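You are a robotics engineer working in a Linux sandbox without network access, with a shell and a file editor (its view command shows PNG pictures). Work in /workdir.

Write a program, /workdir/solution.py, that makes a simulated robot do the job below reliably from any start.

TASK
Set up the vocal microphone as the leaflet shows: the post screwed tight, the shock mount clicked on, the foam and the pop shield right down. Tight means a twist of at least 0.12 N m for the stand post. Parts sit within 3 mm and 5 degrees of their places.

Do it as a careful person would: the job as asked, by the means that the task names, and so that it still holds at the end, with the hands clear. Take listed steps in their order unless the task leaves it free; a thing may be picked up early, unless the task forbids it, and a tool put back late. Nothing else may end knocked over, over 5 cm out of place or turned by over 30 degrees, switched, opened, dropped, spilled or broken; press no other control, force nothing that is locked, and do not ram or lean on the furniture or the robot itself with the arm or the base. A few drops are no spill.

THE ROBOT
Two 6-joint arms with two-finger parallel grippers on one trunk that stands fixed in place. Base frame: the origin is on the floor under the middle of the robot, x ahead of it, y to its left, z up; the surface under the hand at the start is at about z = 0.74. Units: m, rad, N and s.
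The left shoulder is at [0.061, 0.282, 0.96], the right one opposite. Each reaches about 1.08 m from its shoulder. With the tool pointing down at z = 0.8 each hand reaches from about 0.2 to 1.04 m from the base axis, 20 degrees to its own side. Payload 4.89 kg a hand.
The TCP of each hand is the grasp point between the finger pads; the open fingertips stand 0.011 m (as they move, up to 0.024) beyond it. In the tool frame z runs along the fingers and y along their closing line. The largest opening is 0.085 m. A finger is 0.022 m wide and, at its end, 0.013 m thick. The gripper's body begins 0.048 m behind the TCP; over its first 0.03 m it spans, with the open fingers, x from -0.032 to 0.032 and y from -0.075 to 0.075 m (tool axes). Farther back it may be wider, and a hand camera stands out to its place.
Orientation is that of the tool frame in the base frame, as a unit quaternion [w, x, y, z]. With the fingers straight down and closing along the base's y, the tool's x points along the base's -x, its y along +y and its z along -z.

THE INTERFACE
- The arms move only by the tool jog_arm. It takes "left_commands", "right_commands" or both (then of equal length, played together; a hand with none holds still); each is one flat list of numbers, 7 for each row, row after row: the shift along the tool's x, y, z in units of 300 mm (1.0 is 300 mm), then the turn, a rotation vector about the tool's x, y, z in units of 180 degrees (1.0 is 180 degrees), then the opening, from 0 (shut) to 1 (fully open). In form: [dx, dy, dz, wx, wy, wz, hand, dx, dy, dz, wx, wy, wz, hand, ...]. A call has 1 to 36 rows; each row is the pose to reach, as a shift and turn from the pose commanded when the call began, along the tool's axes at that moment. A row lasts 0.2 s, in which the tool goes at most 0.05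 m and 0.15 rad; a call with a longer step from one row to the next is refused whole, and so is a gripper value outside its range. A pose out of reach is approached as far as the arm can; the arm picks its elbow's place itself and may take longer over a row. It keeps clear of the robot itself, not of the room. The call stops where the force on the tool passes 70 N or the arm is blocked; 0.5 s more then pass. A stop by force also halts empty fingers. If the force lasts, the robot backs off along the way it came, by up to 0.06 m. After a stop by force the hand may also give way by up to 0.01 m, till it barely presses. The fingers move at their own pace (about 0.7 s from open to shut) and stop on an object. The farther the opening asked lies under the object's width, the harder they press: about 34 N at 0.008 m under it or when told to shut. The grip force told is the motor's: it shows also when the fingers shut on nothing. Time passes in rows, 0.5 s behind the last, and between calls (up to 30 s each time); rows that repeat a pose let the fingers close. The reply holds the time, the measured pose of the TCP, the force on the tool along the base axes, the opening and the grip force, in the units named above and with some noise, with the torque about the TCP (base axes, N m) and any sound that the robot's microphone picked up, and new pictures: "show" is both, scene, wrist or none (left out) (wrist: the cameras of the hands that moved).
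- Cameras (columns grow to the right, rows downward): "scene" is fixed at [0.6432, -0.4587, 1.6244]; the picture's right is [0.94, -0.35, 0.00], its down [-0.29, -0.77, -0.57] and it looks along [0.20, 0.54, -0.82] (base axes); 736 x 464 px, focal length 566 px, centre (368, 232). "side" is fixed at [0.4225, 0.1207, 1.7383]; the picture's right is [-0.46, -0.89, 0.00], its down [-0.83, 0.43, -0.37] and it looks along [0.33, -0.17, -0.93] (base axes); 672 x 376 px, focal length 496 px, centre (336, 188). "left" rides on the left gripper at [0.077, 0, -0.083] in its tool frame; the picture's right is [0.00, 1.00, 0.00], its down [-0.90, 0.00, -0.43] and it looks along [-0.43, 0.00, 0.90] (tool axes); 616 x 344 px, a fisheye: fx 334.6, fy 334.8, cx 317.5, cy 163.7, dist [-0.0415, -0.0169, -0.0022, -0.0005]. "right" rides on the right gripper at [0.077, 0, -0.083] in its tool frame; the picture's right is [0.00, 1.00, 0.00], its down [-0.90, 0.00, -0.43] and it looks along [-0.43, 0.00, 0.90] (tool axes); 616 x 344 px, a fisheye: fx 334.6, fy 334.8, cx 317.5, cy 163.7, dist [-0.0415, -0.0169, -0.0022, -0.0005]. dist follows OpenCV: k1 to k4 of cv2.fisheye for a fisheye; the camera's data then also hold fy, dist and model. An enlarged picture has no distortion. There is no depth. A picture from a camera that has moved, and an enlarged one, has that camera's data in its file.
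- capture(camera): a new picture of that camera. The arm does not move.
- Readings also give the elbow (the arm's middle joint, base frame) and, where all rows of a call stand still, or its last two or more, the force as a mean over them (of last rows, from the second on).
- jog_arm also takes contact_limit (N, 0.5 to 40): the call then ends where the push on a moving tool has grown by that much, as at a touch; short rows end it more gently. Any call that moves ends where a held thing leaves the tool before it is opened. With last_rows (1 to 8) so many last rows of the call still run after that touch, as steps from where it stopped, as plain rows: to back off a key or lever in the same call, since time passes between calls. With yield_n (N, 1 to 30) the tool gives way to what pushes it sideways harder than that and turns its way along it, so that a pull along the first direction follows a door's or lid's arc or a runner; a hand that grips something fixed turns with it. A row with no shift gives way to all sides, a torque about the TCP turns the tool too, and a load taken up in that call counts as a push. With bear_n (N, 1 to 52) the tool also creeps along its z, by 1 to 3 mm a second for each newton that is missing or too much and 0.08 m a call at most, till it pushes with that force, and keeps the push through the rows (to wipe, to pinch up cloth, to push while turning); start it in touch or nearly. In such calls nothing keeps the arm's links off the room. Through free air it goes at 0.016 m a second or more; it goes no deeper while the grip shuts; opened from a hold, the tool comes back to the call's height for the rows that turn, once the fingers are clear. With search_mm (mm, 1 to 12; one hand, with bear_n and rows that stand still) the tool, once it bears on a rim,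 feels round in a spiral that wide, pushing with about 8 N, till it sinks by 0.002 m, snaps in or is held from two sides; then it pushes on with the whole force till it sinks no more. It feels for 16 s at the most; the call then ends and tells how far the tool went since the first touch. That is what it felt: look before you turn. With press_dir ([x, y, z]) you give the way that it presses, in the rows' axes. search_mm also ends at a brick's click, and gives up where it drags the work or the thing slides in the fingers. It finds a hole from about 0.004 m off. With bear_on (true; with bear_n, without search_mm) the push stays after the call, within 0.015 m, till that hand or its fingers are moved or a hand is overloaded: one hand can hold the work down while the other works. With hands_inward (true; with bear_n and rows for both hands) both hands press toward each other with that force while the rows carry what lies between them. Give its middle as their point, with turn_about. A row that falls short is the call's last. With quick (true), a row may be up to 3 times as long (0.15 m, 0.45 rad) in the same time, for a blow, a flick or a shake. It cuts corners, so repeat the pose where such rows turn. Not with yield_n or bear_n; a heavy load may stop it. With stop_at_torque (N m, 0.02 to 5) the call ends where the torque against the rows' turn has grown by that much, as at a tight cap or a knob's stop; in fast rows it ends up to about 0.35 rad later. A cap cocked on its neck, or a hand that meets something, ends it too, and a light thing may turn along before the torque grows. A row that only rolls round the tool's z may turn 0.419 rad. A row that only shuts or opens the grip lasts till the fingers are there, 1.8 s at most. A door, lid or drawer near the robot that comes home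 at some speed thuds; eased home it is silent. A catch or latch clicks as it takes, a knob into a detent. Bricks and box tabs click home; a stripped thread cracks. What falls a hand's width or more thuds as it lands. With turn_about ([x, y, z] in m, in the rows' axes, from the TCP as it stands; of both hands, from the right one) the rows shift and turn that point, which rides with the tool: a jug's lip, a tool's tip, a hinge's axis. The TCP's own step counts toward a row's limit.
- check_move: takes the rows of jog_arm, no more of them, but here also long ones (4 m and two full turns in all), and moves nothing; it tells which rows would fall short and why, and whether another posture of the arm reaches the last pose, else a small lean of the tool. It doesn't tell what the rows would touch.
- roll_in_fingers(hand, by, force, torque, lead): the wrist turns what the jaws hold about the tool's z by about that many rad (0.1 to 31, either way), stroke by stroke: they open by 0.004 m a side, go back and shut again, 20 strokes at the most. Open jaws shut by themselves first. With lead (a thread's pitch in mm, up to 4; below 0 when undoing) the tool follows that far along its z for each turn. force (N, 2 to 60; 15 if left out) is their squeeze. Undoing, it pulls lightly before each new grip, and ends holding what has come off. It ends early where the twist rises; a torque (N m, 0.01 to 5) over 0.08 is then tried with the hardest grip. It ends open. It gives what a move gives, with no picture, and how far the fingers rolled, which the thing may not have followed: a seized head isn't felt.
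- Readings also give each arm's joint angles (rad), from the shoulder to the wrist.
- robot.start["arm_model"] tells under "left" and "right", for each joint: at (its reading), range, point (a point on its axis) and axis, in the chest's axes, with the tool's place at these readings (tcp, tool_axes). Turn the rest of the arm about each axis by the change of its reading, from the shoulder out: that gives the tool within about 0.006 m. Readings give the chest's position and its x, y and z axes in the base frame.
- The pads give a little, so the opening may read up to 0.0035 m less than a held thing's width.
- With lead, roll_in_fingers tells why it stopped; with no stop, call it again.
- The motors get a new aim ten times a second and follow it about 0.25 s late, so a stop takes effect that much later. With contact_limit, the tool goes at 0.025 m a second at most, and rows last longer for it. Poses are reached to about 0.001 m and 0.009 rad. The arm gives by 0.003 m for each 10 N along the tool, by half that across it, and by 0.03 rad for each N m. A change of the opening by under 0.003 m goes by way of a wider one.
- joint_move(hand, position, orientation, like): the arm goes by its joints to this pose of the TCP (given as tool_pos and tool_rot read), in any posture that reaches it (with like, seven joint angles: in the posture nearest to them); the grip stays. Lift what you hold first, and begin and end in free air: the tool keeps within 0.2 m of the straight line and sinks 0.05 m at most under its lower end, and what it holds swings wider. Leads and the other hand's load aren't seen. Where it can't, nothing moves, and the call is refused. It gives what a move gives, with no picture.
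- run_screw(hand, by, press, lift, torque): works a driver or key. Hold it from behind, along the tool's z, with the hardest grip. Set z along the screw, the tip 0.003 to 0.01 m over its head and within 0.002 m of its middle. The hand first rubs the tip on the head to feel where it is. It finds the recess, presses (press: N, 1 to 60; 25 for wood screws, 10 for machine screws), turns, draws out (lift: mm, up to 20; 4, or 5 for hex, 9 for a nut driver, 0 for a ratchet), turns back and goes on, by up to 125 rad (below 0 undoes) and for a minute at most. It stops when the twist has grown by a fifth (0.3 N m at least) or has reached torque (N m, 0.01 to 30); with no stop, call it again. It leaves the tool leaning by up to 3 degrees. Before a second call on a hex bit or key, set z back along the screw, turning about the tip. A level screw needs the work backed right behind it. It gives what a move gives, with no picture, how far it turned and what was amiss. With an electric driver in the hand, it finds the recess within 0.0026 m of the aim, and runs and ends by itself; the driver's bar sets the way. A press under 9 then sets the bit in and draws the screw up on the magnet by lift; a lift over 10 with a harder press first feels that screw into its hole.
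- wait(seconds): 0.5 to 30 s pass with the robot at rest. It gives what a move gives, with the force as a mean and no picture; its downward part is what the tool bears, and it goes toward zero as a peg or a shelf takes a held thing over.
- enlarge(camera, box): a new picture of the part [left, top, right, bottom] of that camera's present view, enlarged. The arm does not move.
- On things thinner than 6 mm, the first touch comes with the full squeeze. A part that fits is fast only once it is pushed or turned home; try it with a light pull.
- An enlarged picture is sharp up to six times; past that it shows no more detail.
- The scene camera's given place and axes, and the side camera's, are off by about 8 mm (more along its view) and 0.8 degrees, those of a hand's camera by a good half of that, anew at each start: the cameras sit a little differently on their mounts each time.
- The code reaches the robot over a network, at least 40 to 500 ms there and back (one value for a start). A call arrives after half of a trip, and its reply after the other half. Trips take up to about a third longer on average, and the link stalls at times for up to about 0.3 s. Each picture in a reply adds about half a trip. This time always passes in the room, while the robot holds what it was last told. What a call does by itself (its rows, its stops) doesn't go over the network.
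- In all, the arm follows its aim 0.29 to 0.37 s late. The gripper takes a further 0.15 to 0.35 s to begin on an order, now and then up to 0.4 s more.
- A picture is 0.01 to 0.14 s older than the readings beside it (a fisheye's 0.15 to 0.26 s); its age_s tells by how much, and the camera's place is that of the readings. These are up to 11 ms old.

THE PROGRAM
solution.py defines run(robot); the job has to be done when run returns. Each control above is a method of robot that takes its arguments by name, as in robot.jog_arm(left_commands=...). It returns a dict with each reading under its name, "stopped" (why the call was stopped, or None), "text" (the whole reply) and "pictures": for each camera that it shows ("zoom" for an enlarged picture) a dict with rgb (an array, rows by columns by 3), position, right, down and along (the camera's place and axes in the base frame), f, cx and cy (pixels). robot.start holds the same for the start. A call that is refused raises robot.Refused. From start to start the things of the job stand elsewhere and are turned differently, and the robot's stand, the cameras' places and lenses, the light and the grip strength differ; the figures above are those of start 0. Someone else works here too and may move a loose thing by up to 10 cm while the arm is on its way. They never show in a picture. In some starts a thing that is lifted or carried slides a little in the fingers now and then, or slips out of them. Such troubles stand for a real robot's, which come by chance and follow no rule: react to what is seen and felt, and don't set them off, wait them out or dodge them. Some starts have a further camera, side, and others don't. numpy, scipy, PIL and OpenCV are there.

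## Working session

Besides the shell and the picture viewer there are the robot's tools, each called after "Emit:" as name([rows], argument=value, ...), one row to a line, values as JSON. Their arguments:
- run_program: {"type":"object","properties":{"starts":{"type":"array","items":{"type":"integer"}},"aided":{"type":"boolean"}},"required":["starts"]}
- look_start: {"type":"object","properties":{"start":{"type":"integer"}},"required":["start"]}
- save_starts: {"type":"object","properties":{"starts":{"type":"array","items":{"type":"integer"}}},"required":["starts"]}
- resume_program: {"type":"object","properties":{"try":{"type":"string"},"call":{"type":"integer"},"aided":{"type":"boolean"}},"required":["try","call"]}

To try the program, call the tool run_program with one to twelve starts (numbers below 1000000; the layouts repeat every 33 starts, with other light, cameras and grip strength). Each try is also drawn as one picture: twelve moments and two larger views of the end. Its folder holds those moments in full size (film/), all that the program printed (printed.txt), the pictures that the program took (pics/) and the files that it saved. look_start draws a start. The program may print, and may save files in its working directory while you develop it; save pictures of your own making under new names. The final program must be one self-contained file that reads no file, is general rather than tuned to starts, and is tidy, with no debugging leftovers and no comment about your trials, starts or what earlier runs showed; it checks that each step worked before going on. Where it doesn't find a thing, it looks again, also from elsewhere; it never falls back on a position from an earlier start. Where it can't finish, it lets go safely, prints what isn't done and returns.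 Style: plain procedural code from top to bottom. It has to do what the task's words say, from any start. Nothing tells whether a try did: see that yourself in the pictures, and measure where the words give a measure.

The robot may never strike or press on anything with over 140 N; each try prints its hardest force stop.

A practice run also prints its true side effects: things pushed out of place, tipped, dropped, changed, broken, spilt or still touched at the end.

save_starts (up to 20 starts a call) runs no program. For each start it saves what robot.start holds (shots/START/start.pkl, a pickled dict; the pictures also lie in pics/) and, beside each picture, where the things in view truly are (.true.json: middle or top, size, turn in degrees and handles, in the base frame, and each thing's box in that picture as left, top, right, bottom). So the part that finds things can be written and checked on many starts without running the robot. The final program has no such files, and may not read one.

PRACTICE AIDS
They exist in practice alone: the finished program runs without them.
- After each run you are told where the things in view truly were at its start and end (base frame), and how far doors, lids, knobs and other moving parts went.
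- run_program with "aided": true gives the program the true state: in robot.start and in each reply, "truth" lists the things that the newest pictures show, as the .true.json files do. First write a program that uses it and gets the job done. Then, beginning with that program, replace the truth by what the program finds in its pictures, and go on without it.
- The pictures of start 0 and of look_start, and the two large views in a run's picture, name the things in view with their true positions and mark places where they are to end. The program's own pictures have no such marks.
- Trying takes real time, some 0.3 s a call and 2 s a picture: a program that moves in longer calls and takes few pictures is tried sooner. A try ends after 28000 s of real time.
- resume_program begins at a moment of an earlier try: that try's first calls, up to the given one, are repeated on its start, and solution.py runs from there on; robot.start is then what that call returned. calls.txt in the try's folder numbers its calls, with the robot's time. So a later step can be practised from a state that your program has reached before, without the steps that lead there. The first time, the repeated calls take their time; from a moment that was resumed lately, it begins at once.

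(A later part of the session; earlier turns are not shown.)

```bash
cd /workdir && cat src/h_move.py src/i_look.py
```

```text
# ---------------------------------------------------------------- what stands where

def holder_of(cell, part):
    return next((hand for hand in SIDE if cell.held[hand] and cell.held[hand].part is part), None)


def standing_shapes(cell, leave_out=()):
    """The pieces of the parts that are in no hand, and the pop shield's holder."""
    return cell.fixtures + [piece for part in PARTS if part.name in cell.poses and part.name not in leave_out
                            for piece in placed(part.shape, cell.poses[part.name])]


def tool_of(cell, hand):
    w, x, y, z = cell.reading[f'{hand}_tool_rot']
    return frame_of(cell.offset[hand] + cell.reading[f'{hand}_tool_pos'], Rotation.from_quat([x, y, z, w]).as_matrix())


def aim_of(cell, hand):
    """Where the tool was last sent; it stands up to a millimetre and half a degree off that."""
    return frame_of(cell.offset[hand]) @ cell.aim[hand]


def bare_hand(opening):
    return fingers(opening) + HOUSING + CAMERA_BOX


def hand_shape(cell, hand):
    """The gripper and what it holds, in the tool frame."""
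    held = cell.held[hand]
    return bare_hand(cell.reading[f'{hand}_opening']) + (placed(held.part.shape, held.pose) if held else [])


def surroundings(cell, hand=None, leave_out=()):
    """What an arm has to keep off; the other arm counts only where the hand is named."""
    points, balls = [cell.clutter, surface_points(standing_shapes(cell, leave_out))], np.zeros((1, 3))
    if hand:
        tool = tool_of(cell, OTHER[hand])
        points.append(surface_points(placed(hand_shape(cell, OTHER[hand]), tool), 0.012))
        balls = arm_balls(arm_chain(OTHER[hand], joints_for(OTHER[hand], tool))[1])
    return SimpleNamespace(tree=cKDTree(np.concatenate(points)), balls=balls)


def clearance(cell, around, hand, tool, shape):
    """How far the arm, with this shape at its end, stays from the things around and from the ground."""
    joints = joints_for(hand, tool)
    if joint_margin(joints) < 0:
        return np.array([-1.0, -1.0])
    balls, pieces = arm_balls(arm_chain(hand, joints)[1]), placed(shape, tool)
    gaps = [around.tree.query(balls, distance_upper_bound=0.2)[0].min() - 0.07, cdist(balls, around.balls).min() - 0.14,
            distance_to(pieces, around.balls).min() - 0.07, 0.05]
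    for piece in pieces:
        near = around.tree.query_ball_point(to_world(piece.frame, piece.middle), norm(piece.half) + 0.05)
        if near:
            gaps.append(distance_to([piece], around.tree.data[near]).min())
    corners = np.concatenate([corners_of(piece) for piece in pieces])
    gaps.append(distance_to(KEEP_OUT, corners).min())
    return np.array([min(gaps), min((corners[:, 2] - ground_at(cell, corners)).min(), balls[:, 2].min() - 0.81)])


# ---------------------------------------------------------------- moving

def jog(cell, hand, tools, **options):
    """Plays tool poses as rows, and makes sure that the hand still holds what it held."""
    back = inv(aim_of(cell, hand))
    rows = [np.r_[(back @ tool)[:3, 3] / 0.3, turn_of(back @ tool) / np.pi, cell.opening[hand] / FULL_OPENING]
            for tool in tools]
    reply = cell.robot.jog_arm(**{f'{hand}_commands': np.concatenate(rows).tolist()}, **options)
    cell.reading.update(reply)
    error = inv(tools[-1]) @ tool_of(cell, hand)
    # A small miss is the arm's own coarseness; a larger one means that its aim lies elsewhere.
    shift, turn = (miss if norm(miss) > coarseness else miss / 4
                   for miss, coarseness in ((error[:3, 3], 1.2 * MM), (turn_of(error), 0.009)))
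    cell.aim[hand] = frame_of(-cell.offset[hand]) @ tools[-1] @ motion(shift, turn)
    for side, held in cell.held.items():
        if held and cell.reading[f'{side}_opening'] < held.width / 2:
            cell.held[side] = None
            raise Trouble(f'the {held.part.name} has slipped out of the fingers')
    return reply


def follow(cell, hand, tools, rest=2, **options):
    """Plays any number of tool poses; each call ends with some rows in which the arm comes to rest."""
    for first in range(0, len(tools), 34):
        rows = tools[first:first + 34]
        reply = jog(cell, hand, rows + rows[-1:] * rest, **options)
        if reply['stopped']:
            break
    return reply


def slide(cell, hand, goal, step=0.03, **options):
    """Moves the tool along a straight line."""
    start = aim_of(cell, hand)
    shift, turn = to_local(start, goal[:3, 3]), turn_of(inv(start) @ goal)
    count = int(max(norm(shift) / step, norm(turn) / 0.1)) + 1
    return follow(cell, hand, [start @ motion(shift * k / count, turn * k / count) for k in range(1, count + 1)],
                  **options)


def approach(cell, hand, goal):
    """Slides slowly to a pose close to things, and stops at the first touch."""
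    stopped = slide(cell, hand, goal, step=5 * MM, contact_limit=4)['stopped']
    print('   reach', ((tool_of(cell, hand) - goal)[:3, 3] / MM).round(1), (turn_of(inv(goal) @ tool_of(cell, hand)) / MM).round(0))  # dbg
    if not stopped and norm((tool_of(cell, hand) - goal)[:3, 3]) > 1.2 * MM:
        stopped = slide(cell, hand, goal)['stopped']
        print('   reach2', ((tool_of(cell, hand) - goal)[:3, 3] / MM).round(1))  # dbg
    if stopped or norm((tool_of(cell, hand) - goal)[:3, 3]) > 3 * MM:
        raise Trouble(f'the {hand} hand falls short of its goal: {stopped}')


def set_opening(cell, hand, opening):
    cell.opening[hand] = min(opening, FULL_OPENING)
    jog(cell, hand, [aim_of(cell, hand)] * 2)


def joint_path(hand, stops):
    """Tool poses, a row apart, on the way through some sets of joint angles."""
    tools = []
    for start, end in zip(stops, stops[1:]):
        probes = [arm_chain(hand, joints)[0] for joints in np.linspace(start, end, 9)]
        pace = max(max(norm((b - a)[:3, 3]) / 0.04, norm(turn_of(inv(a) @ b)) / 0.125) for a, b in zip(probes, probes[1:]))
        tools += [arm_chain(hand, joints)[0] for joints in np.linspace(start, end, int(8 * pace) + 2)[1:]]
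    return tools


def parking_pose(hand):
    return motion((0.42, 0.48 * SIDE[hand], 1.15), (0, np.pi, 0))


def plan_path(cell, hand, goal):
    """A free way to the goal: straight, over the top, by the parking pose or by a random detour. None if there is none."""
    around, shape, start = surroundings(cell, hand), hand_shape(cell, hand), tool_of(cell, hand)
    ends = [joints_for(hand, tool) for tool in (start, goal)]
    room = [clearance(cell, around, hand, tool, shape).min() for tool in (start, goal)]

    def roomy(tool):
        # Less room is accepted only close to an end that has less itself.
        away = [norm((tool - end)[:3, 3]) + 0.1 * norm(turn_of(inv(end) @ tool)) for end in (start, goal)]
        return clearance(cell, around, hand, tool, shape).min() > min(0.03, *(np.array(room) + np.array(away) / 8 - 3 * MM))

    steps = [(0, 0), (0, 0.06), (0, 0.13), (0.08, 0.08), (0, 0.22), (0.1, 0.2)]
    detours = [[]] + [[joints_for(hand, raised(backed(end, back), rise)) for end, (back, rise) in zip((start, goal), pair)]
                      for pair in sorted(product(steps, repeat=2), key=np.sum)[1:]]
    detours += [[first, joints_for(hand, parking_pose(hand)), last] for first, last in detours[1:]]
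    for size in np.linspace(0.1, 0.5, 120):
        detours.append([end + (cell.rng.normal(size=6) * [0.7, 0.7, 1, 1, 1, 1.5] - [0, 0.7, 0, 0, 0, 0]) * size
                        for end in ends])
    for detour in detours:
        if all(joint_margin(joints) > 0 and roomy(arm_chain(hand, joints)[0]) for joints in detour):
            tools = joint_path(hand, [ends[0], *detour, ends[1]])
            if all(map(roomy, tools[2::4] + tools[::4] + tools[1::2])):
                return tools
    return None


def travel(cell, hand, goal, path=None):
    path = path or plan_path(cell, hand, goal)
    if path is None:
        raise Trouble(f'the {hand} arm has no free way')
    reply = follow(cell, hand, path)
    if reply['stopped'] or norm((tool_of(cell, hand) - goal)[:3, 3]) > 0.015:
        raise Trouble(f'the {hand} arm did not arrive: {reply["stopped"]}')


def park(cell, hand):
    """Takes a hand out of the way; the other one goes first where it leaves no way free."""
    if norm((tool_of(cell, hand) - parking_pose(hand))[:3, 3]) > 0.02:
        path = plan_path(cell, hand, parking_pose(hand))
        if path is None:
            travel(cell, OTHER[hand], parking_pose(OTHER[hand]))
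        travel(cell, hand, parking_pose(hand), path)

# ---------------------------------------------------------------- looking

# For the left hand: where the camera is, what it looks at, and its heading in degrees.
SURVEY = [((0.72, 0.00, 1.17), (0.86, 0.16), 60), ((0.62, 0.16, 1.17), (0.70, 0.16), 10),
          ((0.50, -0.04, 1.14), (0.78, 0.02), -20), ((0.50, 0.28, 1.14), (0.76, 0.08), -35),
          ((0.74, 0.36, 1.14), (0.76, 0.06), -90), ((0.76, 0.12, 1.18), (0.80, 0.08), -160)]


def viewing_pose(eye, target, side):
    """The tool pose whose camera, on the given side of the hand, sees the target clear of the fingers."""
    along = unit(target - eye)
    y = unit(cross(along, side))
    z = np.cos(0.28) * along + np.sin(0.28) * cross(y, along)
    return frame_of(eye, np.array([cross(y, z), y, z]).T) @ frame_of(-CAMERA_AT)


def look(cell, hand, target, radius):
    """An enlarged picture, from where the hand is, of the space around a point."""
    lens, tool = cell.lens[hand], tool_of(cell, hand)
    local = to_local(tool @ lens.frame, target)
    middle = lens.centre + lens.focal * np.arccos(unit(local)[2]) * unit(local[:2])
    half = np.clip(lens.focal * np.arctan(radius / norm(local)), 35, lens.size[1] / 2 - 2)
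    middle = np.clip(middle, half + 1, lens.size - half - 1)
    reply = cell.robot.enlarge(camera=hand, box=np.r_[middle - half, middle + half].astype(int).tolist())
    blockers = [placed(fingers(cell.reading[f'{side}_opening']) + HOUSING + CAMERA_BOX * (side != hand),
                       tool_of(cell, side)) for side in SIDE]
    view = make_view(reply['pictures']['zoom'], hand, sum(blockers, []))
    correct(cell, view)
    add_search_maps(view)
    return view


def survey(cell, shift):
    """Pictures of the table from many sides, by each hand that is empty; the shift moves what they aim at."""
    views = []
    for hand in ('right', 'left'):
        if cell.held[hand]:
            continue
        park(cell, OTHER[hand])
        set_opening(cell, hand, FULL_OPENING)
        mirror = np.array([1, SIDE[hand], 1])
        for eye, target, heading in SURVEY:
            eye = (eye + np.array([0, shift[1], 0.02 * any(shift)])) * mirror + [0, 0.03, 0]
            target = np.r_[np.add(target, shift), BOARD_TOP] * mirror + [0, 0.03, 0]
            goal = viewing_pose(eye, target, -spun(heading * DEGREE)[:3, 0] * mirror)
            path = plan_path(cell, hand, goal) if joint_margin(joints_for(hand, goal)) > 0.02 else None
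            if path:
                travel(cell, hand, goal, path)
                views.append(look(cell, hand, target, 0.68 * norm(target - eye)))
        park(cell, hand)
    return views


def seat_of(cell, part):
    return cell.poses[part.on.name] @ part.seat


def move_stack(cell, pose):
    """Gives the base a new pose, and with it all that sits on it."""
    change = pose @ inv(cell.poses[BASE.name])
    for part in [BASE] + cell.fitted:
        cell.poses[part.name] = change @ cell.poses[part.name]


def fit_on_seat(cell, views, part):
    """The best fit of a part on or somewhat above its seat."""
    seat, lean = seat_of(cell, part), 0.08 * (part is SHIELD)
    return scan(views, part.shape, seat, standing_shapes(cell, [part.name]), seat,
                [(0, 0), (0, part.depth), (-lean, lean)], [1.5 * MM, 1.5 * MM, 5 * MM, 0.04, 0.04, 0.04])


def find_parts(cell, views, current):
    """Finds the base and the loose parts anew. The current part may have come to sit on its place."""
    fitted = [part.name for part in cell.fitted]
    loose = [part for part in PARTS if part.name not in fitted and not holder_of(cell, part)]
    for number, part in enumerate(loose):
        others = standing_shapes(cell, [later.name for later in loose[number:]] + fitted * (part is BASE))
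        pose, share, count = None, 0, 0
        if part is current and part.on.name in cell.poses:
            pose, share, count = fit_on_seat(cell, views, part)
        if share < part.sure and part.name in cell.poses:
            pose, share, count = settle(cell, views, part, cell.poses[part.name], others, 4 * MM)
        if share < part.sure:
            pose, share, count = search(cell, views, part, others)
        print('DEBUG found', part.name, None if pose is None else (pose[:3, 3].round(4), round(tilt_of(pose) / DEGREE)), round(share, 2), count)
        if share < 0.85 * part.sure or count < 100:
            cell.missing.add(part.name)
            continue
        cell.missing.discard(part.name)
        if part is BASE and cell.fitted:
            move_stack(cell, pose)
        cell.poses[part.name] = pose


def look_around(cell, current):
    """Surveys the table, again from elsewhere if need be, until the base and the current part are found."""
    views = []
    for shift in ((0, 0), (0.06, 0.14), (-0.1, 0.07)):
        views = views[-12:] + survey(cell, shift)
        if not cell.calibrated:
            cell.calibrated = min(calibrate(cell, views).values()) > 150
            if not cell.calibrated:
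                continue
        find_parts(cell, views, current)
        if not cell.mapped:
            if SHIELD.name in cell.poses and tilt_of(cell.poses[SHIELD.name]) < 8 * DEGREE:
                cell.fixtures = placed(SHIELD_HOLDER, cell.poses[SHIELD.name])
            cell.clutter, cell.mapped = find_clutter(cell, views), not cell.missing
        if not cell.missing & {BASE.name, current.name}:
            return
    raise Trouble(f'could not find the {" or the ".join(sorted(cell.missing)) or "board"}')


def watch(cell, hand, target, radius, across):
    """Brings a hand's camera to a clear side view of the space around a point, if it can along a direction."""
    around, options = surroundings(cell, hand), []
    now = joints_for(hand, tool_of(cell, hand))
    set_opening(cell, hand, FULL_OPENING)
    for way, rise, distance, side in product(level_directions(24), (0.25, 0.5, 0.75), radius * np.array([2.3, 3, 3.8]), (UP, -UP)):
        eye = target + distance * (np.cos(rise) * way + np.sin(rise) * UP)
        tool = viewing_pose(eye, target, side)
        joints = joints_for(hand, tool)
        if joint_margin(joints) > 0.1:
            cost = 2 * rise + 4 * distance - 1.5 * abs(way @ across) + 0.08 * norm(joints - now) + 0.1 * cell.rng.random()
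            options.append((cost, eye, tool))
    for _, eye, tool in sorted(options, key=lambda option: option[0]):
        sight = np.linspace(target, eye, 30)
        sight = sight[norm((sight - target)[:, :2], axis=1) > 0.042]
        if around.tree.query(sight)[0].min() > 0.011 and (clearance(cell, around, hand, tool, hand_shape(cell, hand)) > [0.035, 0.07]).all():
            path = plan_path(cell, hand, tool)
            if path:
                return travel(cell, hand, tool, path)
    raise Trouble(f'the {hand} hand finds no place to watch from')
```

```bash
cd /workdir && cat src/j_grasp.py
```

```text
# ---------------------------------------------------------------- picking a part up

RELEASE_ROOM, APPROACH, HOVER = 0.011, 0.07, 0.035


def pick_opening(width):
    return width + min(0.02, 1.5 * width)


def spins_of(part):
    """Turns about its axis that leave a part as it is."""
    return [spun(angle * DEGREE) for angle in range(0, 360, 180 if part is SHIELD else 15)]


def cheapest(cell, around, hand, choices, shape):
    """Of several series of tool poses, the least cramped one's cost and number."""
    ranked = []
    for number, tools in enumerate(choices):
        joints = [joints_for(hand, tool) for tool in tools]
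        margin = min(map(joint_margin, joints))
        if margin > 0.03:
            ranked.append((2 * np.exp(-margin / 0.15) + 0.1 * abs(joints[0][5]) + 0.3 * abs(joints[0][4] - np.pi / 2), number))
    best = (np.inf, None)
    for cost, number in sorted(ranked):
        if cost > best[0]:
            break
        gaps = np.min([clearance(cell, around, hand, tool, shape) for tool in choices[number]], axis=0)
        if gaps.min() > 2 * MM:
            best = min(best, (cost + np.exp(-gaps / [0.012, 0.004]) @ [6, 2], number))
    return best


def best_placing(cell, around, hand, places, rise, grasp, width):
    """Of several poses for a part held by this grasp, the cost of the best one and that pose."""
    choices = [(tool, raised(tool, rise), backed(tool, APPROACH)) for tool in np.array(places) @ grasp]
    cost, number = cheapest(cell, around, hand, choices, bare_hand(width + RELEASE_ROOM))
    return cost, None if number is None else places[number]


def touches(shape, grasp, width):
    return distance_to(shape, to_world(grasp, surface_points(bare_hand(width + 2 * MM), 4 * MM))).min() < 0


def around_seat(cell, part):
    return surroundings(cell, leave_out=[part.name] + [part.on.name] * (part.on is not BASE))


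def best_seating(cell, around, hand, part, grasp, width):
    if touches(placed(part.on.shape, inv(part.seat)), grasp, width):
        return np.inf, None
    places = [seat_of(cell, part) @ spin for spin in spins_of(part)]
    return best_placing(cell, around, hand, places, part.depth + HOVER, grasp, width)


def grasps_for(part):
    """Tool poses in a part's frame, with their costs and widths."""
    return [(way.cost + abs(pitch) + 60 * (stand_off - way.stand_offs[0]),
             backed(spun(way.facing) @ motion(UP * way.height, (0, np.pi + pitch, 0)), stand_off), way.width)
            for way in part.grips for pitch, stand_off in product(np.union1d(way.pitches, -way.pitches), way.stand_offs)]


def choose_grasp(cell, part):
    """The hand, the spin, the grasp and its width that suit both the picking and the placing best.
    A grasp that serves only to shift the part elsewhere comes last."""
    pose, spins, best = cell.poses[part.name], spins_of(part), (np.inf, None)
    here, there = surroundings(cell, leave_out=[part.name]), around_seat(cell, part)
    options = [(cost + cell.doubt * cell.rng.random(), hand, grasp, width)
               for cost, grasp, width in grasps_for(part) if not touches(part.shape, grasp, width) for hand in SIDE]
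    for cost, hand, grasp, width in sorted(options, key=lambda option: option[0]):
        if cost > best[0]:
            break
        choices = [(tool, backed(tool, APPROACH / 2), backed(tool, APPROACH), raised(tool, 0.06))
                   for tool in (pose @ spin @ grasp for spin in spins)]
        picking, number = cheapest(cell, here, hand, choices, bare_hand(pick_opening(width)) + fingers(width))
        if cost + picking < best[0]:
            total = cost + picking + min(best_seating(cell, there, hand, part, grasp, width)[0], 15)
            best = min(best, (total, (hand, spins[number], grasp, width)), key=lambda entry: entry[0])
    if best[1] is None:
        raise Trouble(f'no hand can get at the {part.name}')
    print('DEBUG grasp', part.name, best[1][0], 'cost', round(best[0], 2), 'pitch', round(180 - tilt_of(best[1][2]) / DEGREE))
    return best[1]


def check_loose(cell, hand, part):
    """Looks at a loose part from close by and refines its pose."""
    pose = cell.poses[part.name]
    middle = to_world(pose @ part.shape[0].frame, part.shape[0].middle)
    lean = 1e-5 if tilt_of(pose) < 1e-3 else 0.02
    pose, share, count = fit([look(cell, hand, middle, 0.09)], part.shape, pose, standing_shapes(cell, [part.name]),
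                             frame_of(middle), [4 * MM, 4 * MM, lean / 20, lean, lean, 4 * lean], 5 * MM)
    print('DEBUG close', part.name, ((pose - cell.poses[part.name])[:3, 3] / MM).round(1), round(share, 2), count)
    if share < 0.4:
        raise Trouble(f'the {part.name} is no longer where it was')
    cell.poses[part.name] = pose


def pick_up(cell, part):
    if part is not SHIELD:
        pose = cell.poses[part.name]
        cell.poses[part.name] = along_axis(pose[:3, 3], pose[:3, 2])
    hand, spin, grasp, width = choose_grasp(cell, part)
    park(cell, OTHER[hand])
    set_opening(cell, hand, pick_opening(width))
    travel(cell, hand, backed(cell.poses[part.name] @ spin @ grasp, APPROACH))
    check_loose(cell, hand, part)
    goal = cell.poses[part.name] @ spin @ grasp
    approach(cell, hand, goal)
    set_opening(cell, hand, 0)
    if not -5 * MM < cell.reading[f'{hand}_opening'] - width < 2.5 * MM:
        raise Trouble(f'the fingers did not close well on the {part.name}')
    cell.held[hand] = SimpleNamespace(part=part, pose=inv(grasp), width=width, origin=goal @ inv(grasp))
    del cell.poses[part.name]
    slide(cell, hand, raised(goal, 0.06), step=0.015)
    return hand


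def let_go(cell, hand):
    """Opens the fingers, at first so little that they still steady the part, and draws the hand back."""
    held, tool = cell.held[hand], tool_of(cell, hand)
    width = held.width if held else cell.reading[f'{hand}_opening']
    if held:
        cell.poses[held.part.name], cell.held[hand] = tool @ held.pose, None
        set_opening(cell, hand, width + 3 * MM)
    set_opening(cell, hand, width + RELEASE_ROOM)
    slide(cell, hand, backed(tool, APPROACH), step=0.015)


def resting_places(cell, around, part):
    """Poses for a part on the freest spots of the board: upright ones, and lying ones with the top toward the robot."""
    piece, spots = part.shape[0], to_world(cell.board, lattice(*[np.linspace(-0.12, 0.12, 13)] * 2, [0]).reshape(-1, 3))
    spots = spots[np.argsort(-around.tree.query(spots + UP * 0.02)[0])[:8:2]]
    upright = [frame_of(spot) for spot in spots]
    lying = [along_axis(spot + UP * piece.half[0], way) @ frame_of(-piece.middle)
             for spot in spots for way in level_directions(8) if way[0] < 0.1]
    return [[pose @ spin for pose in poses for spin in spins_of(part)
             if around.tree.query(to_world(pose, corners_of(piece)))[0].min() > 0.012] for poses in (upright, lying)]


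def set_down(cell, hand):
    """Sets what the hand holds down on a free spot of the board, or else where it was taken from."""
    held, around = cell.held[hand], surroundings(cell)
    place = held.origin
    for places in resting_places(cell, around, held.part)[::-1] if held.part is not SHIELD else []:
        best = best_placing(cell, around, hand, places, 0.06, inv(held.pose), held.width)[1] if places else None
        place = place if best is None else best
    goal = place @ inv(held.pose)
    park(cell, OTHER[hand])
    travel(cell, hand, raised(goal, 0.06))
    slide(cell, hand, raised(goal, -5 * MM), step=3 * MM, contact_limit=3)
    let_go(cell, hand)
```

```bash
cd /workdir && cat src/k_mate.py src/m_run.py src/z_dev.py
```

```text
# ---------------------------------------------------------------- putting a part on

def mouth_of(cell, part):
    return to_world(seat_of(cell, part), UP * part.depth)


def on_seat(cell, part):
    """A part's pose in the frame of its seat."""
    hand = holder_of(cell, part)
    pose = tool_of(cell, hand) @ cell.held[hand].pose if hand else cell.poses[part.name]
    return inv(seat_of(cell, part)) @ pose


def has_entered(cell, part):
    pose = on_seat(cell, part)
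    return norm(pose[:2, 3]) < 4 * MM and -4 * MM < pose[2, 3] < part.depth - 3 * MM and tilt_of(pose) < 10 * DEGREE


def check_stack(cell, views, part, others):
    """Refines the pose of the stand, and that of the piece which takes the part."""
    names, base = [each.name for each in [BASE] + cell.fitted], cell.poses[BASE.name]
    stack = [piece for each in [BASE] + cell.fitted for piece in placed(each.shape, inv(base) @ cell.poses[each.name])]
    pose, share, count = fit(views, stack, base, others + standing_shapes(cell, names), base, [0.02] * 2 + [1e-5] * 4, 3 * MM)
    print('DEBUG  stack', ((pose - base)[:3, 3] / MM).round(1), round(share, 2), count, end=' ')
    if share < 0.45:
        raise Trouble('the stand is no longer where it was')
    move_stack(cell, pose)
    others = others + standing_shapes(cell, [part.on.name])
    if part is SHIELD:
        # Only the socket shows how the base is turned.
        base, others = cell.poses[BASE.name], others + placed(BASE.shape[:1], pose)
        pose, share, count = scan(views, BASE.shape[1:], base, others, base @ motion(turn=(np.pi / 2, 0, 0)),
                                  [(0, 0), (0, 0), (-0.4, 0.4)], [1e-5] * 4 + [0.05, 1e-5])
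        print('socket', round(turn_of(inv(base) @ pose)[2] / DEGREE, 1), round(share, 2), count, end=' ')  # dbg
        if share > 0.5 and count > 25:
            move_stack(cell, pose)
    elif part is not POST:
        pose = cell.poses[part.on.name]
        cell.poses[part.on.name] = fit(views, part.on.shape, pose, others, pose, [0.3 * MM] * 3 + [0.008] * 3, 1.5 * MM)[0]


def measure_held(cell, hand, part):
    """Looks with both cameras at the held part and its place, and refines the poses of both."""
    held, tool = cell.held[hand], tool_of(cell, hand)
    views = [look(cell, side, mouth_of(cell, part) + UP * 0.02, 0.095) for side in SIDE]
    check_stack(cell, views, part, placed(part.shape, tool @ held.pose))
    others, spread = standing_shapes(cell), [3 * MM, 0.7 * MM, 4 * MM, 0.012, 0.06, 0.015]
    ranges = [(-0.022, 0.022), (-0.015, 0.03), (-0.35, 0.35)]
    fits = [scan(views, part.shape, tool @ held.pose, others, tool, ranges, spread)]
    # Held by its narrow ring, the shield can also hang a little toward either finger.
    for lean in (-0.015, 0.015) if part is SHIELD else ():
        start = tool @ motion(turn=(lean, 0, 0)) @ inv(tool) @ fits[0][0]
        fits.append(fit(views, part.shape, start, others, tool, spread, 3 * MM))
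    pose, share, count = max(fits, key=lambda entry: entry[1])
    if share < 0.4:
        raise Trouble(f'the {part.name} is not seen well in the fingers')
    print('held', ((pose - tool @ held.pose)[:3, 3] / MM).round(1), round(share, 2), count, end=' ')  # dbg
    held.pose = inv(tool) @ pose
    print('off', (on_seat(cell, part)[:3, 3] / MM).round(1), round(tilt_of(on_seat(cell, part)) / DEGREE, 1))  # dbg


def tool_over_seat(cell, hand, part, height):
    """The tool pose that holds the part in line with its seat, at a height over it.
    A slight lean is left as it is, since the arm turns only in coarse steps."""
    pose, tool, held = on_seat(cell, part), tool_of(cell, hand), cell.held[hand]
    spin = np.arctan2(pose[1, 0] - pose[0, 1], pose[0, 0] + pose[1, 1])
    spin = np.round(spin / np.pi) * np.pi if part is SHIELD else spin
    goal = seat_of(cell, part) @ motion(UP * height, UP * spin)
    if norm(turn_of(inv(goal) @ tool @ held.pose)) > 0.6 * DEGREE:
        return goal @ inv(held.pose)
    return frame_of((tool + goal - tool @ held.pose)[:3, 3], aim_of(cell, hand)[:3, :3])


def line_up(cell, hand, part):
    """Brings the held part just over its place, until the pictures show it in line."""
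    for _ in range(4):
        measure_held(cell, hand, part)
        pose = on_seat(cell, part)
        approach(cell, hand, tool_over_seat(cell, hand, part, part.depth + 5 * MM))
        if norm(pose[:2, 3]) < 2.5 * MM and tilt_of(pose) < 1.5 * DEGREE and pose[2, 3] < part.depth + 10 * MM:
            return


def seating_for(cell, hand):
    """The pose on its seat that suits the held part best; None if it cannot be put on as it is held."""
    held = cell.held[hand]
    return best_seating(cell, around_seat(cell, held.part), hand, held.part, inv(held.pose), held.width)[1]


def insert(cell, hand, part):
    """Carries the held part to its place and slides it on; tells whether a click was heard."""
    held, place = cell.held[hand], seating_for(cell, hand)
    if place is None:
        raise Trouble(f'the {part.name} cannot be put on as it is held')
    park(cell, OTHER[hand])
    travel(cell, hand, raised(place, part.depth + HOVER) @ inv(held.pose))
    watch(cell, OTHER[hand], mouth_of(cell, part) + UP * 0.01, 0.1, tool_of(cell, hand)[:3, 1])
    for attempt in range(4):
        line_up(cell, hand, part)
        goal = tool_over_seat(cell, hand, part, -2 * MM - part.push * 0.3 * MM)
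        if part is SHIELD:
            # It stays upright in its loose socket if the blade slides down the wall toward which it tends to lean.
            side = -np.sign(held.origin[2, 0]) * (goal @ held.pose)[:3, 0]
            goal = frame_of(side * 0.01 * norm(held.pose[:3, 3])) @ goal
        heard = slide(cell, hand, goal, step=2 * MM, contact_limit=part.push)['text']
        print('DEBUG pushed', (on_seat(cell, part)[:3, 3] / MM).round(1), cell.reading[f'{hand}_wrist_force'], heard.count('snap'), cell.reading['stopped'] and cell.reading['stopped'][:20])
        if attempt and not has_entered(cell, part):
            tool = aim_of(cell, hand)
            heard += jog(cell, hand, [tool] * 2, bear_n=max(part.push, 8), search_mm=3,
                         press_dir=(-UP @ tool[:3, :3]).tolist())['text']
        if part is not POST and 'snap' not in heard and has_entered(cell, part) and on_seat(cell, part)[2, 3] > MM:
            goal = raised(aim_of(cell, hand), -on_seat(cell, part)[2, 3] - 4 * MM)
            heard += slide(cell, hand, goal, step=2 * MM, contact_limit=max(part.push, 10))['text']
            print('DEBUG pushed again', (on_seat(cell, part)[:3, 3] / MM).round(1), cell.reading[f'{hand}_wrist_force'])
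        if part is MOUNT and 'snap' not in heard:
            measure_held(cell, hand, part)
        if has_entered(cell, part):
            return 'snap' in heard
        slide(cell, hand, raised(aim_of(cell, hand), 8 * MM))
    raise Trouble(f'the {part.name} does not go on')


def inspect(cell, hand, part):
    """Looks from the side at a part that has been let go, and refines its pose."""
    height, radius = (0.1, 0.13) if part is SHIELD else (0.01, 0.1)
    target = mouth_of(cell, part) + UP * height
    watch(cell, OTHER[hand], target, radius, tool_of(cell, hand)[:3, 1])
    views = [look(cell, side, target, radius) for side in SIDE]
    check_stack(cell, views, part, [])
    pose, share, _ = fit_on_seat(cell, views, part)
    if share < 0.4:
        raise Trouble(f'the {part.name} is not seen on its place')
    cell.poses[part.name] = pose
    print('inspect', part.name, (on_seat(cell, part)[:3, 3] / MM).round(1), round(tilt_of(on_seat(cell, part)) / DEGREE, 1), round(share, 2))  # dbg


def come_from_above(cell, part, height, opening):
    """Sends the hand with the most room over a part on its place, pointing down.
    Returns the hand and its pose with the TCP at a height on the part's axis."""
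    around, pose = around_seat(cell, part), seat_of(cell, part) @ frame_of(UP * on_seat(cell, part)[2, 3])
    tools = [pose @ spin @ motion(UP * height, (0, np.pi, 0)) for spin in spins_of(BASE)]
    choices = [(tool, backed(tool, APPROACH)) for tool in tools]
    cost, number, hand = min(((*cheapest(cell, around, hand, choices, bare_hand(opening)), hand) for hand in SIDE),
                             key=lambda entry: entry[0])
    if number is None:
        raise Trouble(f'no hand can get over the {part.name}')
    park(cell, OTHER[hand])
    set_opening(cell, hand, opening)
    travel(cell, hand, choices[number][1])
    check_stack(cell, [look(cell, hand, pose[:3, 3], 0.1)], part, [])
    shift = seat_of(cell, part) @ frame_of(UP * on_seat(cell, part)[2, 3]) @ inv(pose)
    return hand, shift @ tools[number]


def press_home(cell, part):
    """Presses on a part's top with the fingertips; returns the hand."""
    top, opening = part.top
    hand, touching = come_from_above(cell, part, top + tip_reach(opening), opening)
    force = part.push + 10
    approach(cell, hand, backed(touching, 6 * MM))
    travel_down = on_seat(cell, part)[2, 3] + 3 * MM + force * 0.3 * MM
    slide(cell, hand, backed(touching, -travel_down), step=1.5 * MM, contact_limit=force)
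    slide(cell, hand, backed(touching, APPROACH))
    return hand


# ---------------------------------------------------------------- screwing the post down

COLLAR_GRIP, COLLAR_WIDTH, THREAD_LEAD = 0.032, 0.022, 1.4 * MM / (2 * np.pi)
LEAST_TWIST, GOOD_TWIST = 0.145, 0.175


def free_rolls(cell, hand, tool, opening):
    """The runs of angles by which the tool can be rolled about its z without meeting anything."""
    around, angles = surroundings(cell, hand, [POST.name, BASE.name]), np.arange(-2.8, 2.81, 0.1) - joints_for(hand, tool)[5]
    free = [clearance(cell, around, hand, tool @ spun(angle), bare_hand(opening))[0] > 0.01 for angle in angles]
    return [(angles[run][0], angles[run][-1]) for run in ndimage.find_objects(ndimage.label(free)[0])]


def stroke(cell, hand, start, axis, angle, sink):
    """Turns the post clockwise about an axis given in the tool frame, sinking with its thread;
    tells whether the twist has risen."""
    tools = [start @ axis @ motion(UP * min(turn * THREAD_LEAD, sink), UP * turn) @ inv(axis)
             for turn in np.linspace(0, angle, int(angle / 0.135) + 2)[1:]]
    return bool(follow(cell, hand, tools, rest=0, stop_at_torque=0.1)['stopped'])


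def start_thread(cell, hand):
    """Gives the post its first turn before it is let go, where it is held from above."""
    tool, axis = aim_of(cell, hand), cell.held[hand].pose @ motion(turn=(np.pi, 0, 0))
    if tilt_of(axis) < 5 * DEGREE:
        for low, high in free_rolls(cell, hand, tool, COLLAR_WIDTH + RELEASE_ROOM):
            if low <= 0.1 < high:
                stroke(cell, hand, backed(tool, -0.6 * MM), axis, min(high, 4.2), 2 * MM)


def roll_by(cell, hand, angle):
    start = aim_of(cell, hand)
    turns = np.linspace(0, angle, int(abs(angle) / 0.38) + 2)[1:]
    return follow(cell, hand, [start @ spun(turn) for turn in turns], rest=int(len(turns) > 1))


def creep_tight(cell, hand):
    """Turns on in small steps until the twist is good or has stopped growing; returns the highest twist."""
    twists = []
    for _ in range(24):
        twists.append(roll_by(cell, hand, 0.02)[f'{hand}_ft_torque'][2])
        if len(twists) >= 6 and not 0.05 < np.mean(twists[-6:]) < GOOD_TWIST:
            break
    print('DEBUG twists', twists)
    return np.convolve(twists, np.ones(6) / 6, 'valid').max()


def screw_down(cell):
    """Turns the post by its collar, stroke by stroke, until it is tight; returns the hand."""
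    opening, gap = COLLAR_WIDTH + RELEASE_ROOM, max(on_seat(cell, POST)[2, 3], 0)
    hand, tool = come_from_above(cell, POST, COLLAR_GRIP, opening)
    approach(cell, hand, tool)
    low, high = max(free_rolls(cell, hand, tool, opening), key=lambda run: (run[0] <= 0.1 and run[1] >= -0.1, run[1] - run[0]), default=(0, 0))
    sweep = min(high - low - 0.5, 4.2)
    if sweep < 0.3:
        raise Trouble('there is no room to turn the post')
    tool, turned_by, twist = tool @ spun(high - 0.5 - sweep), 0, 0
    print('DEBUG screw', hand, round(low, 1), round(high, 1), round(gap / MM, 1))
    while twist < LEAST_TWIST and turned_by < 48:
        start = backed(tool, -min(turned_by * THREAD_LEAD, gap))
        roll_by(cell, hand, joints_for(hand, start)[5] - joints_for(hand, tool_of(cell, hand))[5])
        slide(cell, hand, start)
        set_opening(cell, hand, 0)
        if abs(cell.reading[f'{hand}_opening'] - COLLAR_WIDTH) > 4 * MM:
            raise Trouble('the fingers did not close well on the collar')
        if stroke(cell, hand, start, np.eye(4), sweep, max(gap - turned_by * THREAD_LEAD, 0)):
            twist = creep_tight(cell, hand)
        turned_by += max(joints_for(hand, tool_of(cell, hand))[5] - joints_for(hand, start)[5], 0.3)
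        print('DEBUG  stroke', round(turned_by, 1), cell.reading[f'{hand}_wrist_force'], cell.reading[f'{hand}_opening'], round(twist, 3))
        set_opening(cell, hand, opening)
    slide(cell, hand, backed(tool_of(cell, hand), APPROACH), step=0.015)
    if twist < LEAST_TWIST:
        raise Trouble('the post does not get tight')
    return hand

# ---------------------------------------------------------------- the job

def new_cell(robot):
    """All that the program knows of the robot and the table."""
    cell = SimpleNamespace(
        robot=robot, reading=dict(robot.start), rng=np.random.default_rng(0), calibrated=False, mapped=False,
        doubt=0.0, aim={},
        offset={hand: np.zeros(3) for hand in SIDE}, mounting={hand: np.eye(4) for hand in SIDE}, lens={},
        opening={hand: FULL_OPENING for hand in SIDE}, held={hand: None for hand in SIDE},
        board=frame_of(np.r_[(WORK_LOW + WORK_HIGH) / 2, BOARD_TOP]), clutter=np.zeros((0, 3)), fixtures=[],
        poses={}, missing=set(), fitted=[], resettings=3)
    for hand in SIDE:
        cell.aim[hand] = tool_of(cell, hand)
        view = make_view(robot.start['pictures'][hand], hand, [])
        cell.lens[hand] = SimpleNamespace(frame=inv(tool_of(cell, hand)) @ view.told, focal=view.focal,
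                                          centre=view.centre, size=np.array(view.rgb.shape[1::-1]))
    return cell


def draw_back(cell):
    """Takes both hands out of the work, letting go of anything that they do not carry."""
    for hand in SIDE:
        tool = tool_of(cell, hand)
        if cell.held[hand] and tool[2, 3] < 1.1:
            slide(cell, hand, raised(tool, 0.04), step=0.01)
        elif not cell.held[hand] and cell.opening[hand] < FULL_OPENING and tool[2, 3] < 1.05:
            let_go(cell, hand)
    for hand in sorted(SIDE, key=lambda side: cell.opening[side] < FULL_OPENING):
        park(cell, hand)


def put_on(cell, part):
    """Fetches a part, slides it on, lets go and looks at it; tells whether a click was heard."""
    hand = holder_of(cell, part) or pick_up(cell, part)
    if seating_for(cell, hand) is None:
        set_down(cell, hand)
        look_around(cell, part)
        hand = pick_up(cell, part)
    clicked = insert(cell, hand, part)
    if part is POST:
        start_thread(cell, hand)
    let_go(cell, hand)
    inspect(cell, hand, part)
    return clicked


def sits_within(cell, part, gap, lean):
    pose = on_seat(cell, part)
    return pose[2, 3] < gap and tilt_of(pose) < lean


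def fit_part(cell, part):
    """One go at a step, from wherever it stands; ends with the part checked on its seat."""
    clicked = False
    if holder_of(cell, part) or not has_entered(cell, part):
        clicked = put_on(cell, part)
    if part is POST:
        inspect(cell, screw_down(cell), part)
    elif part is SHIELD:
        # Its socket is loose: a shield that leans is better set again than pressed.
        while cell.resettings and not sits_within(cell, part, 1.5 * MM, 1.3 * DEGREE):
            cell.resettings -= 1
            put_on(cell, part)
    elif not sits_within(cell, part, 1.5 * MM, 5 * DEGREE) or (part is MOUNT and not clicked):
        inspect(cell, press_home(cell, part), part)
    if not sits_within(cell, part, 2 * MM, 4.5 * DEGREE):
        raise Trouble(f'the {part.name} is not right down')


def complete_step(cell, part):
    """Tries a step several times, looking around anew after each trouble."""
    for attempt in range(9):
        try:
            if attempt:
                draw_back(cell)
            if attempt or not cell.calibrated or part.name in cell.missing:
                look_around(cell, part)
            cell.doubt = 0.7 * max(attempt - 1, 0)
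            fit_part(cell, part)
            cell.fitted.append(part)
            print(f'The {part.name} is on.')
            return True
        except (Trouble, cell.robot.Refused) as trouble:
            print(f'Trouble: {trouble}')
    return False


def run(robot):
    cell = new_cell(robot)
    for hand in SIDE:
        tool = tool_of(cell, hand)
        slide(cell, hand, raised(tool, max(1.1 - tool[2, 3], 0)))
    for part in STEPS:
        if not complete_step(cell, part):
            print('Not done:', ', '.join(later.name for later in STEPS[STEPS.index(part):]))
            break
    try:
        for hand in SIDE:
            if cell.held[hand]:
                set_down(cell, hand)
        draw_back(cell)
    except (Trouble, robot.Refused) as trouble:
        print(f'Trouble while clearing the hands: {trouble}')

import time as _time, builtins as _b, traceback as _tb, pickle as _pk
_run = run
_new_cell = new_cell
_S = {}
def new_cell(robot):
    _S['cell'] = _new_cell(robot); return _S['cell']
def print(*a, **k):
    s = ' '.join(map(str, a))
    with open('log.txt', 'a') as f:
        if s.startswith(('DEBUG', 'T', 'Not')): f.write('[%4.0f %4.0f] ' % (_time.time() - _S['t0'], _S['cell'].reading.get('time_s', 0)))
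        f.write(s.replace('DEBUG ', '') + k.get('end', '\n'))
    if s.startswith(('Trouble', 'Not done')): _b.print(s[:140])
    if s.startswith(('T', 'Not')):
        c = _S['cell']; _S['n'] = _S.get('n', 0) + 1
        _pk.dump({k: v for k, v in vars(c).items() if k != 'robot'} | dict(reading={k: v for k, v in c.reading.items() if k != 'pictures'}), open('cell%d.pkl' % _S['n'], 'wb'))
def run(robot):
    _S['t0'] = _time.time(); _S['n'] = 0
    try:
        _run(robot)
    except Exception:
        _b.print(_tb.format_exc()[-1200:])
    _b.print('real', round(_time.time() - _S['t0']), 's')
```

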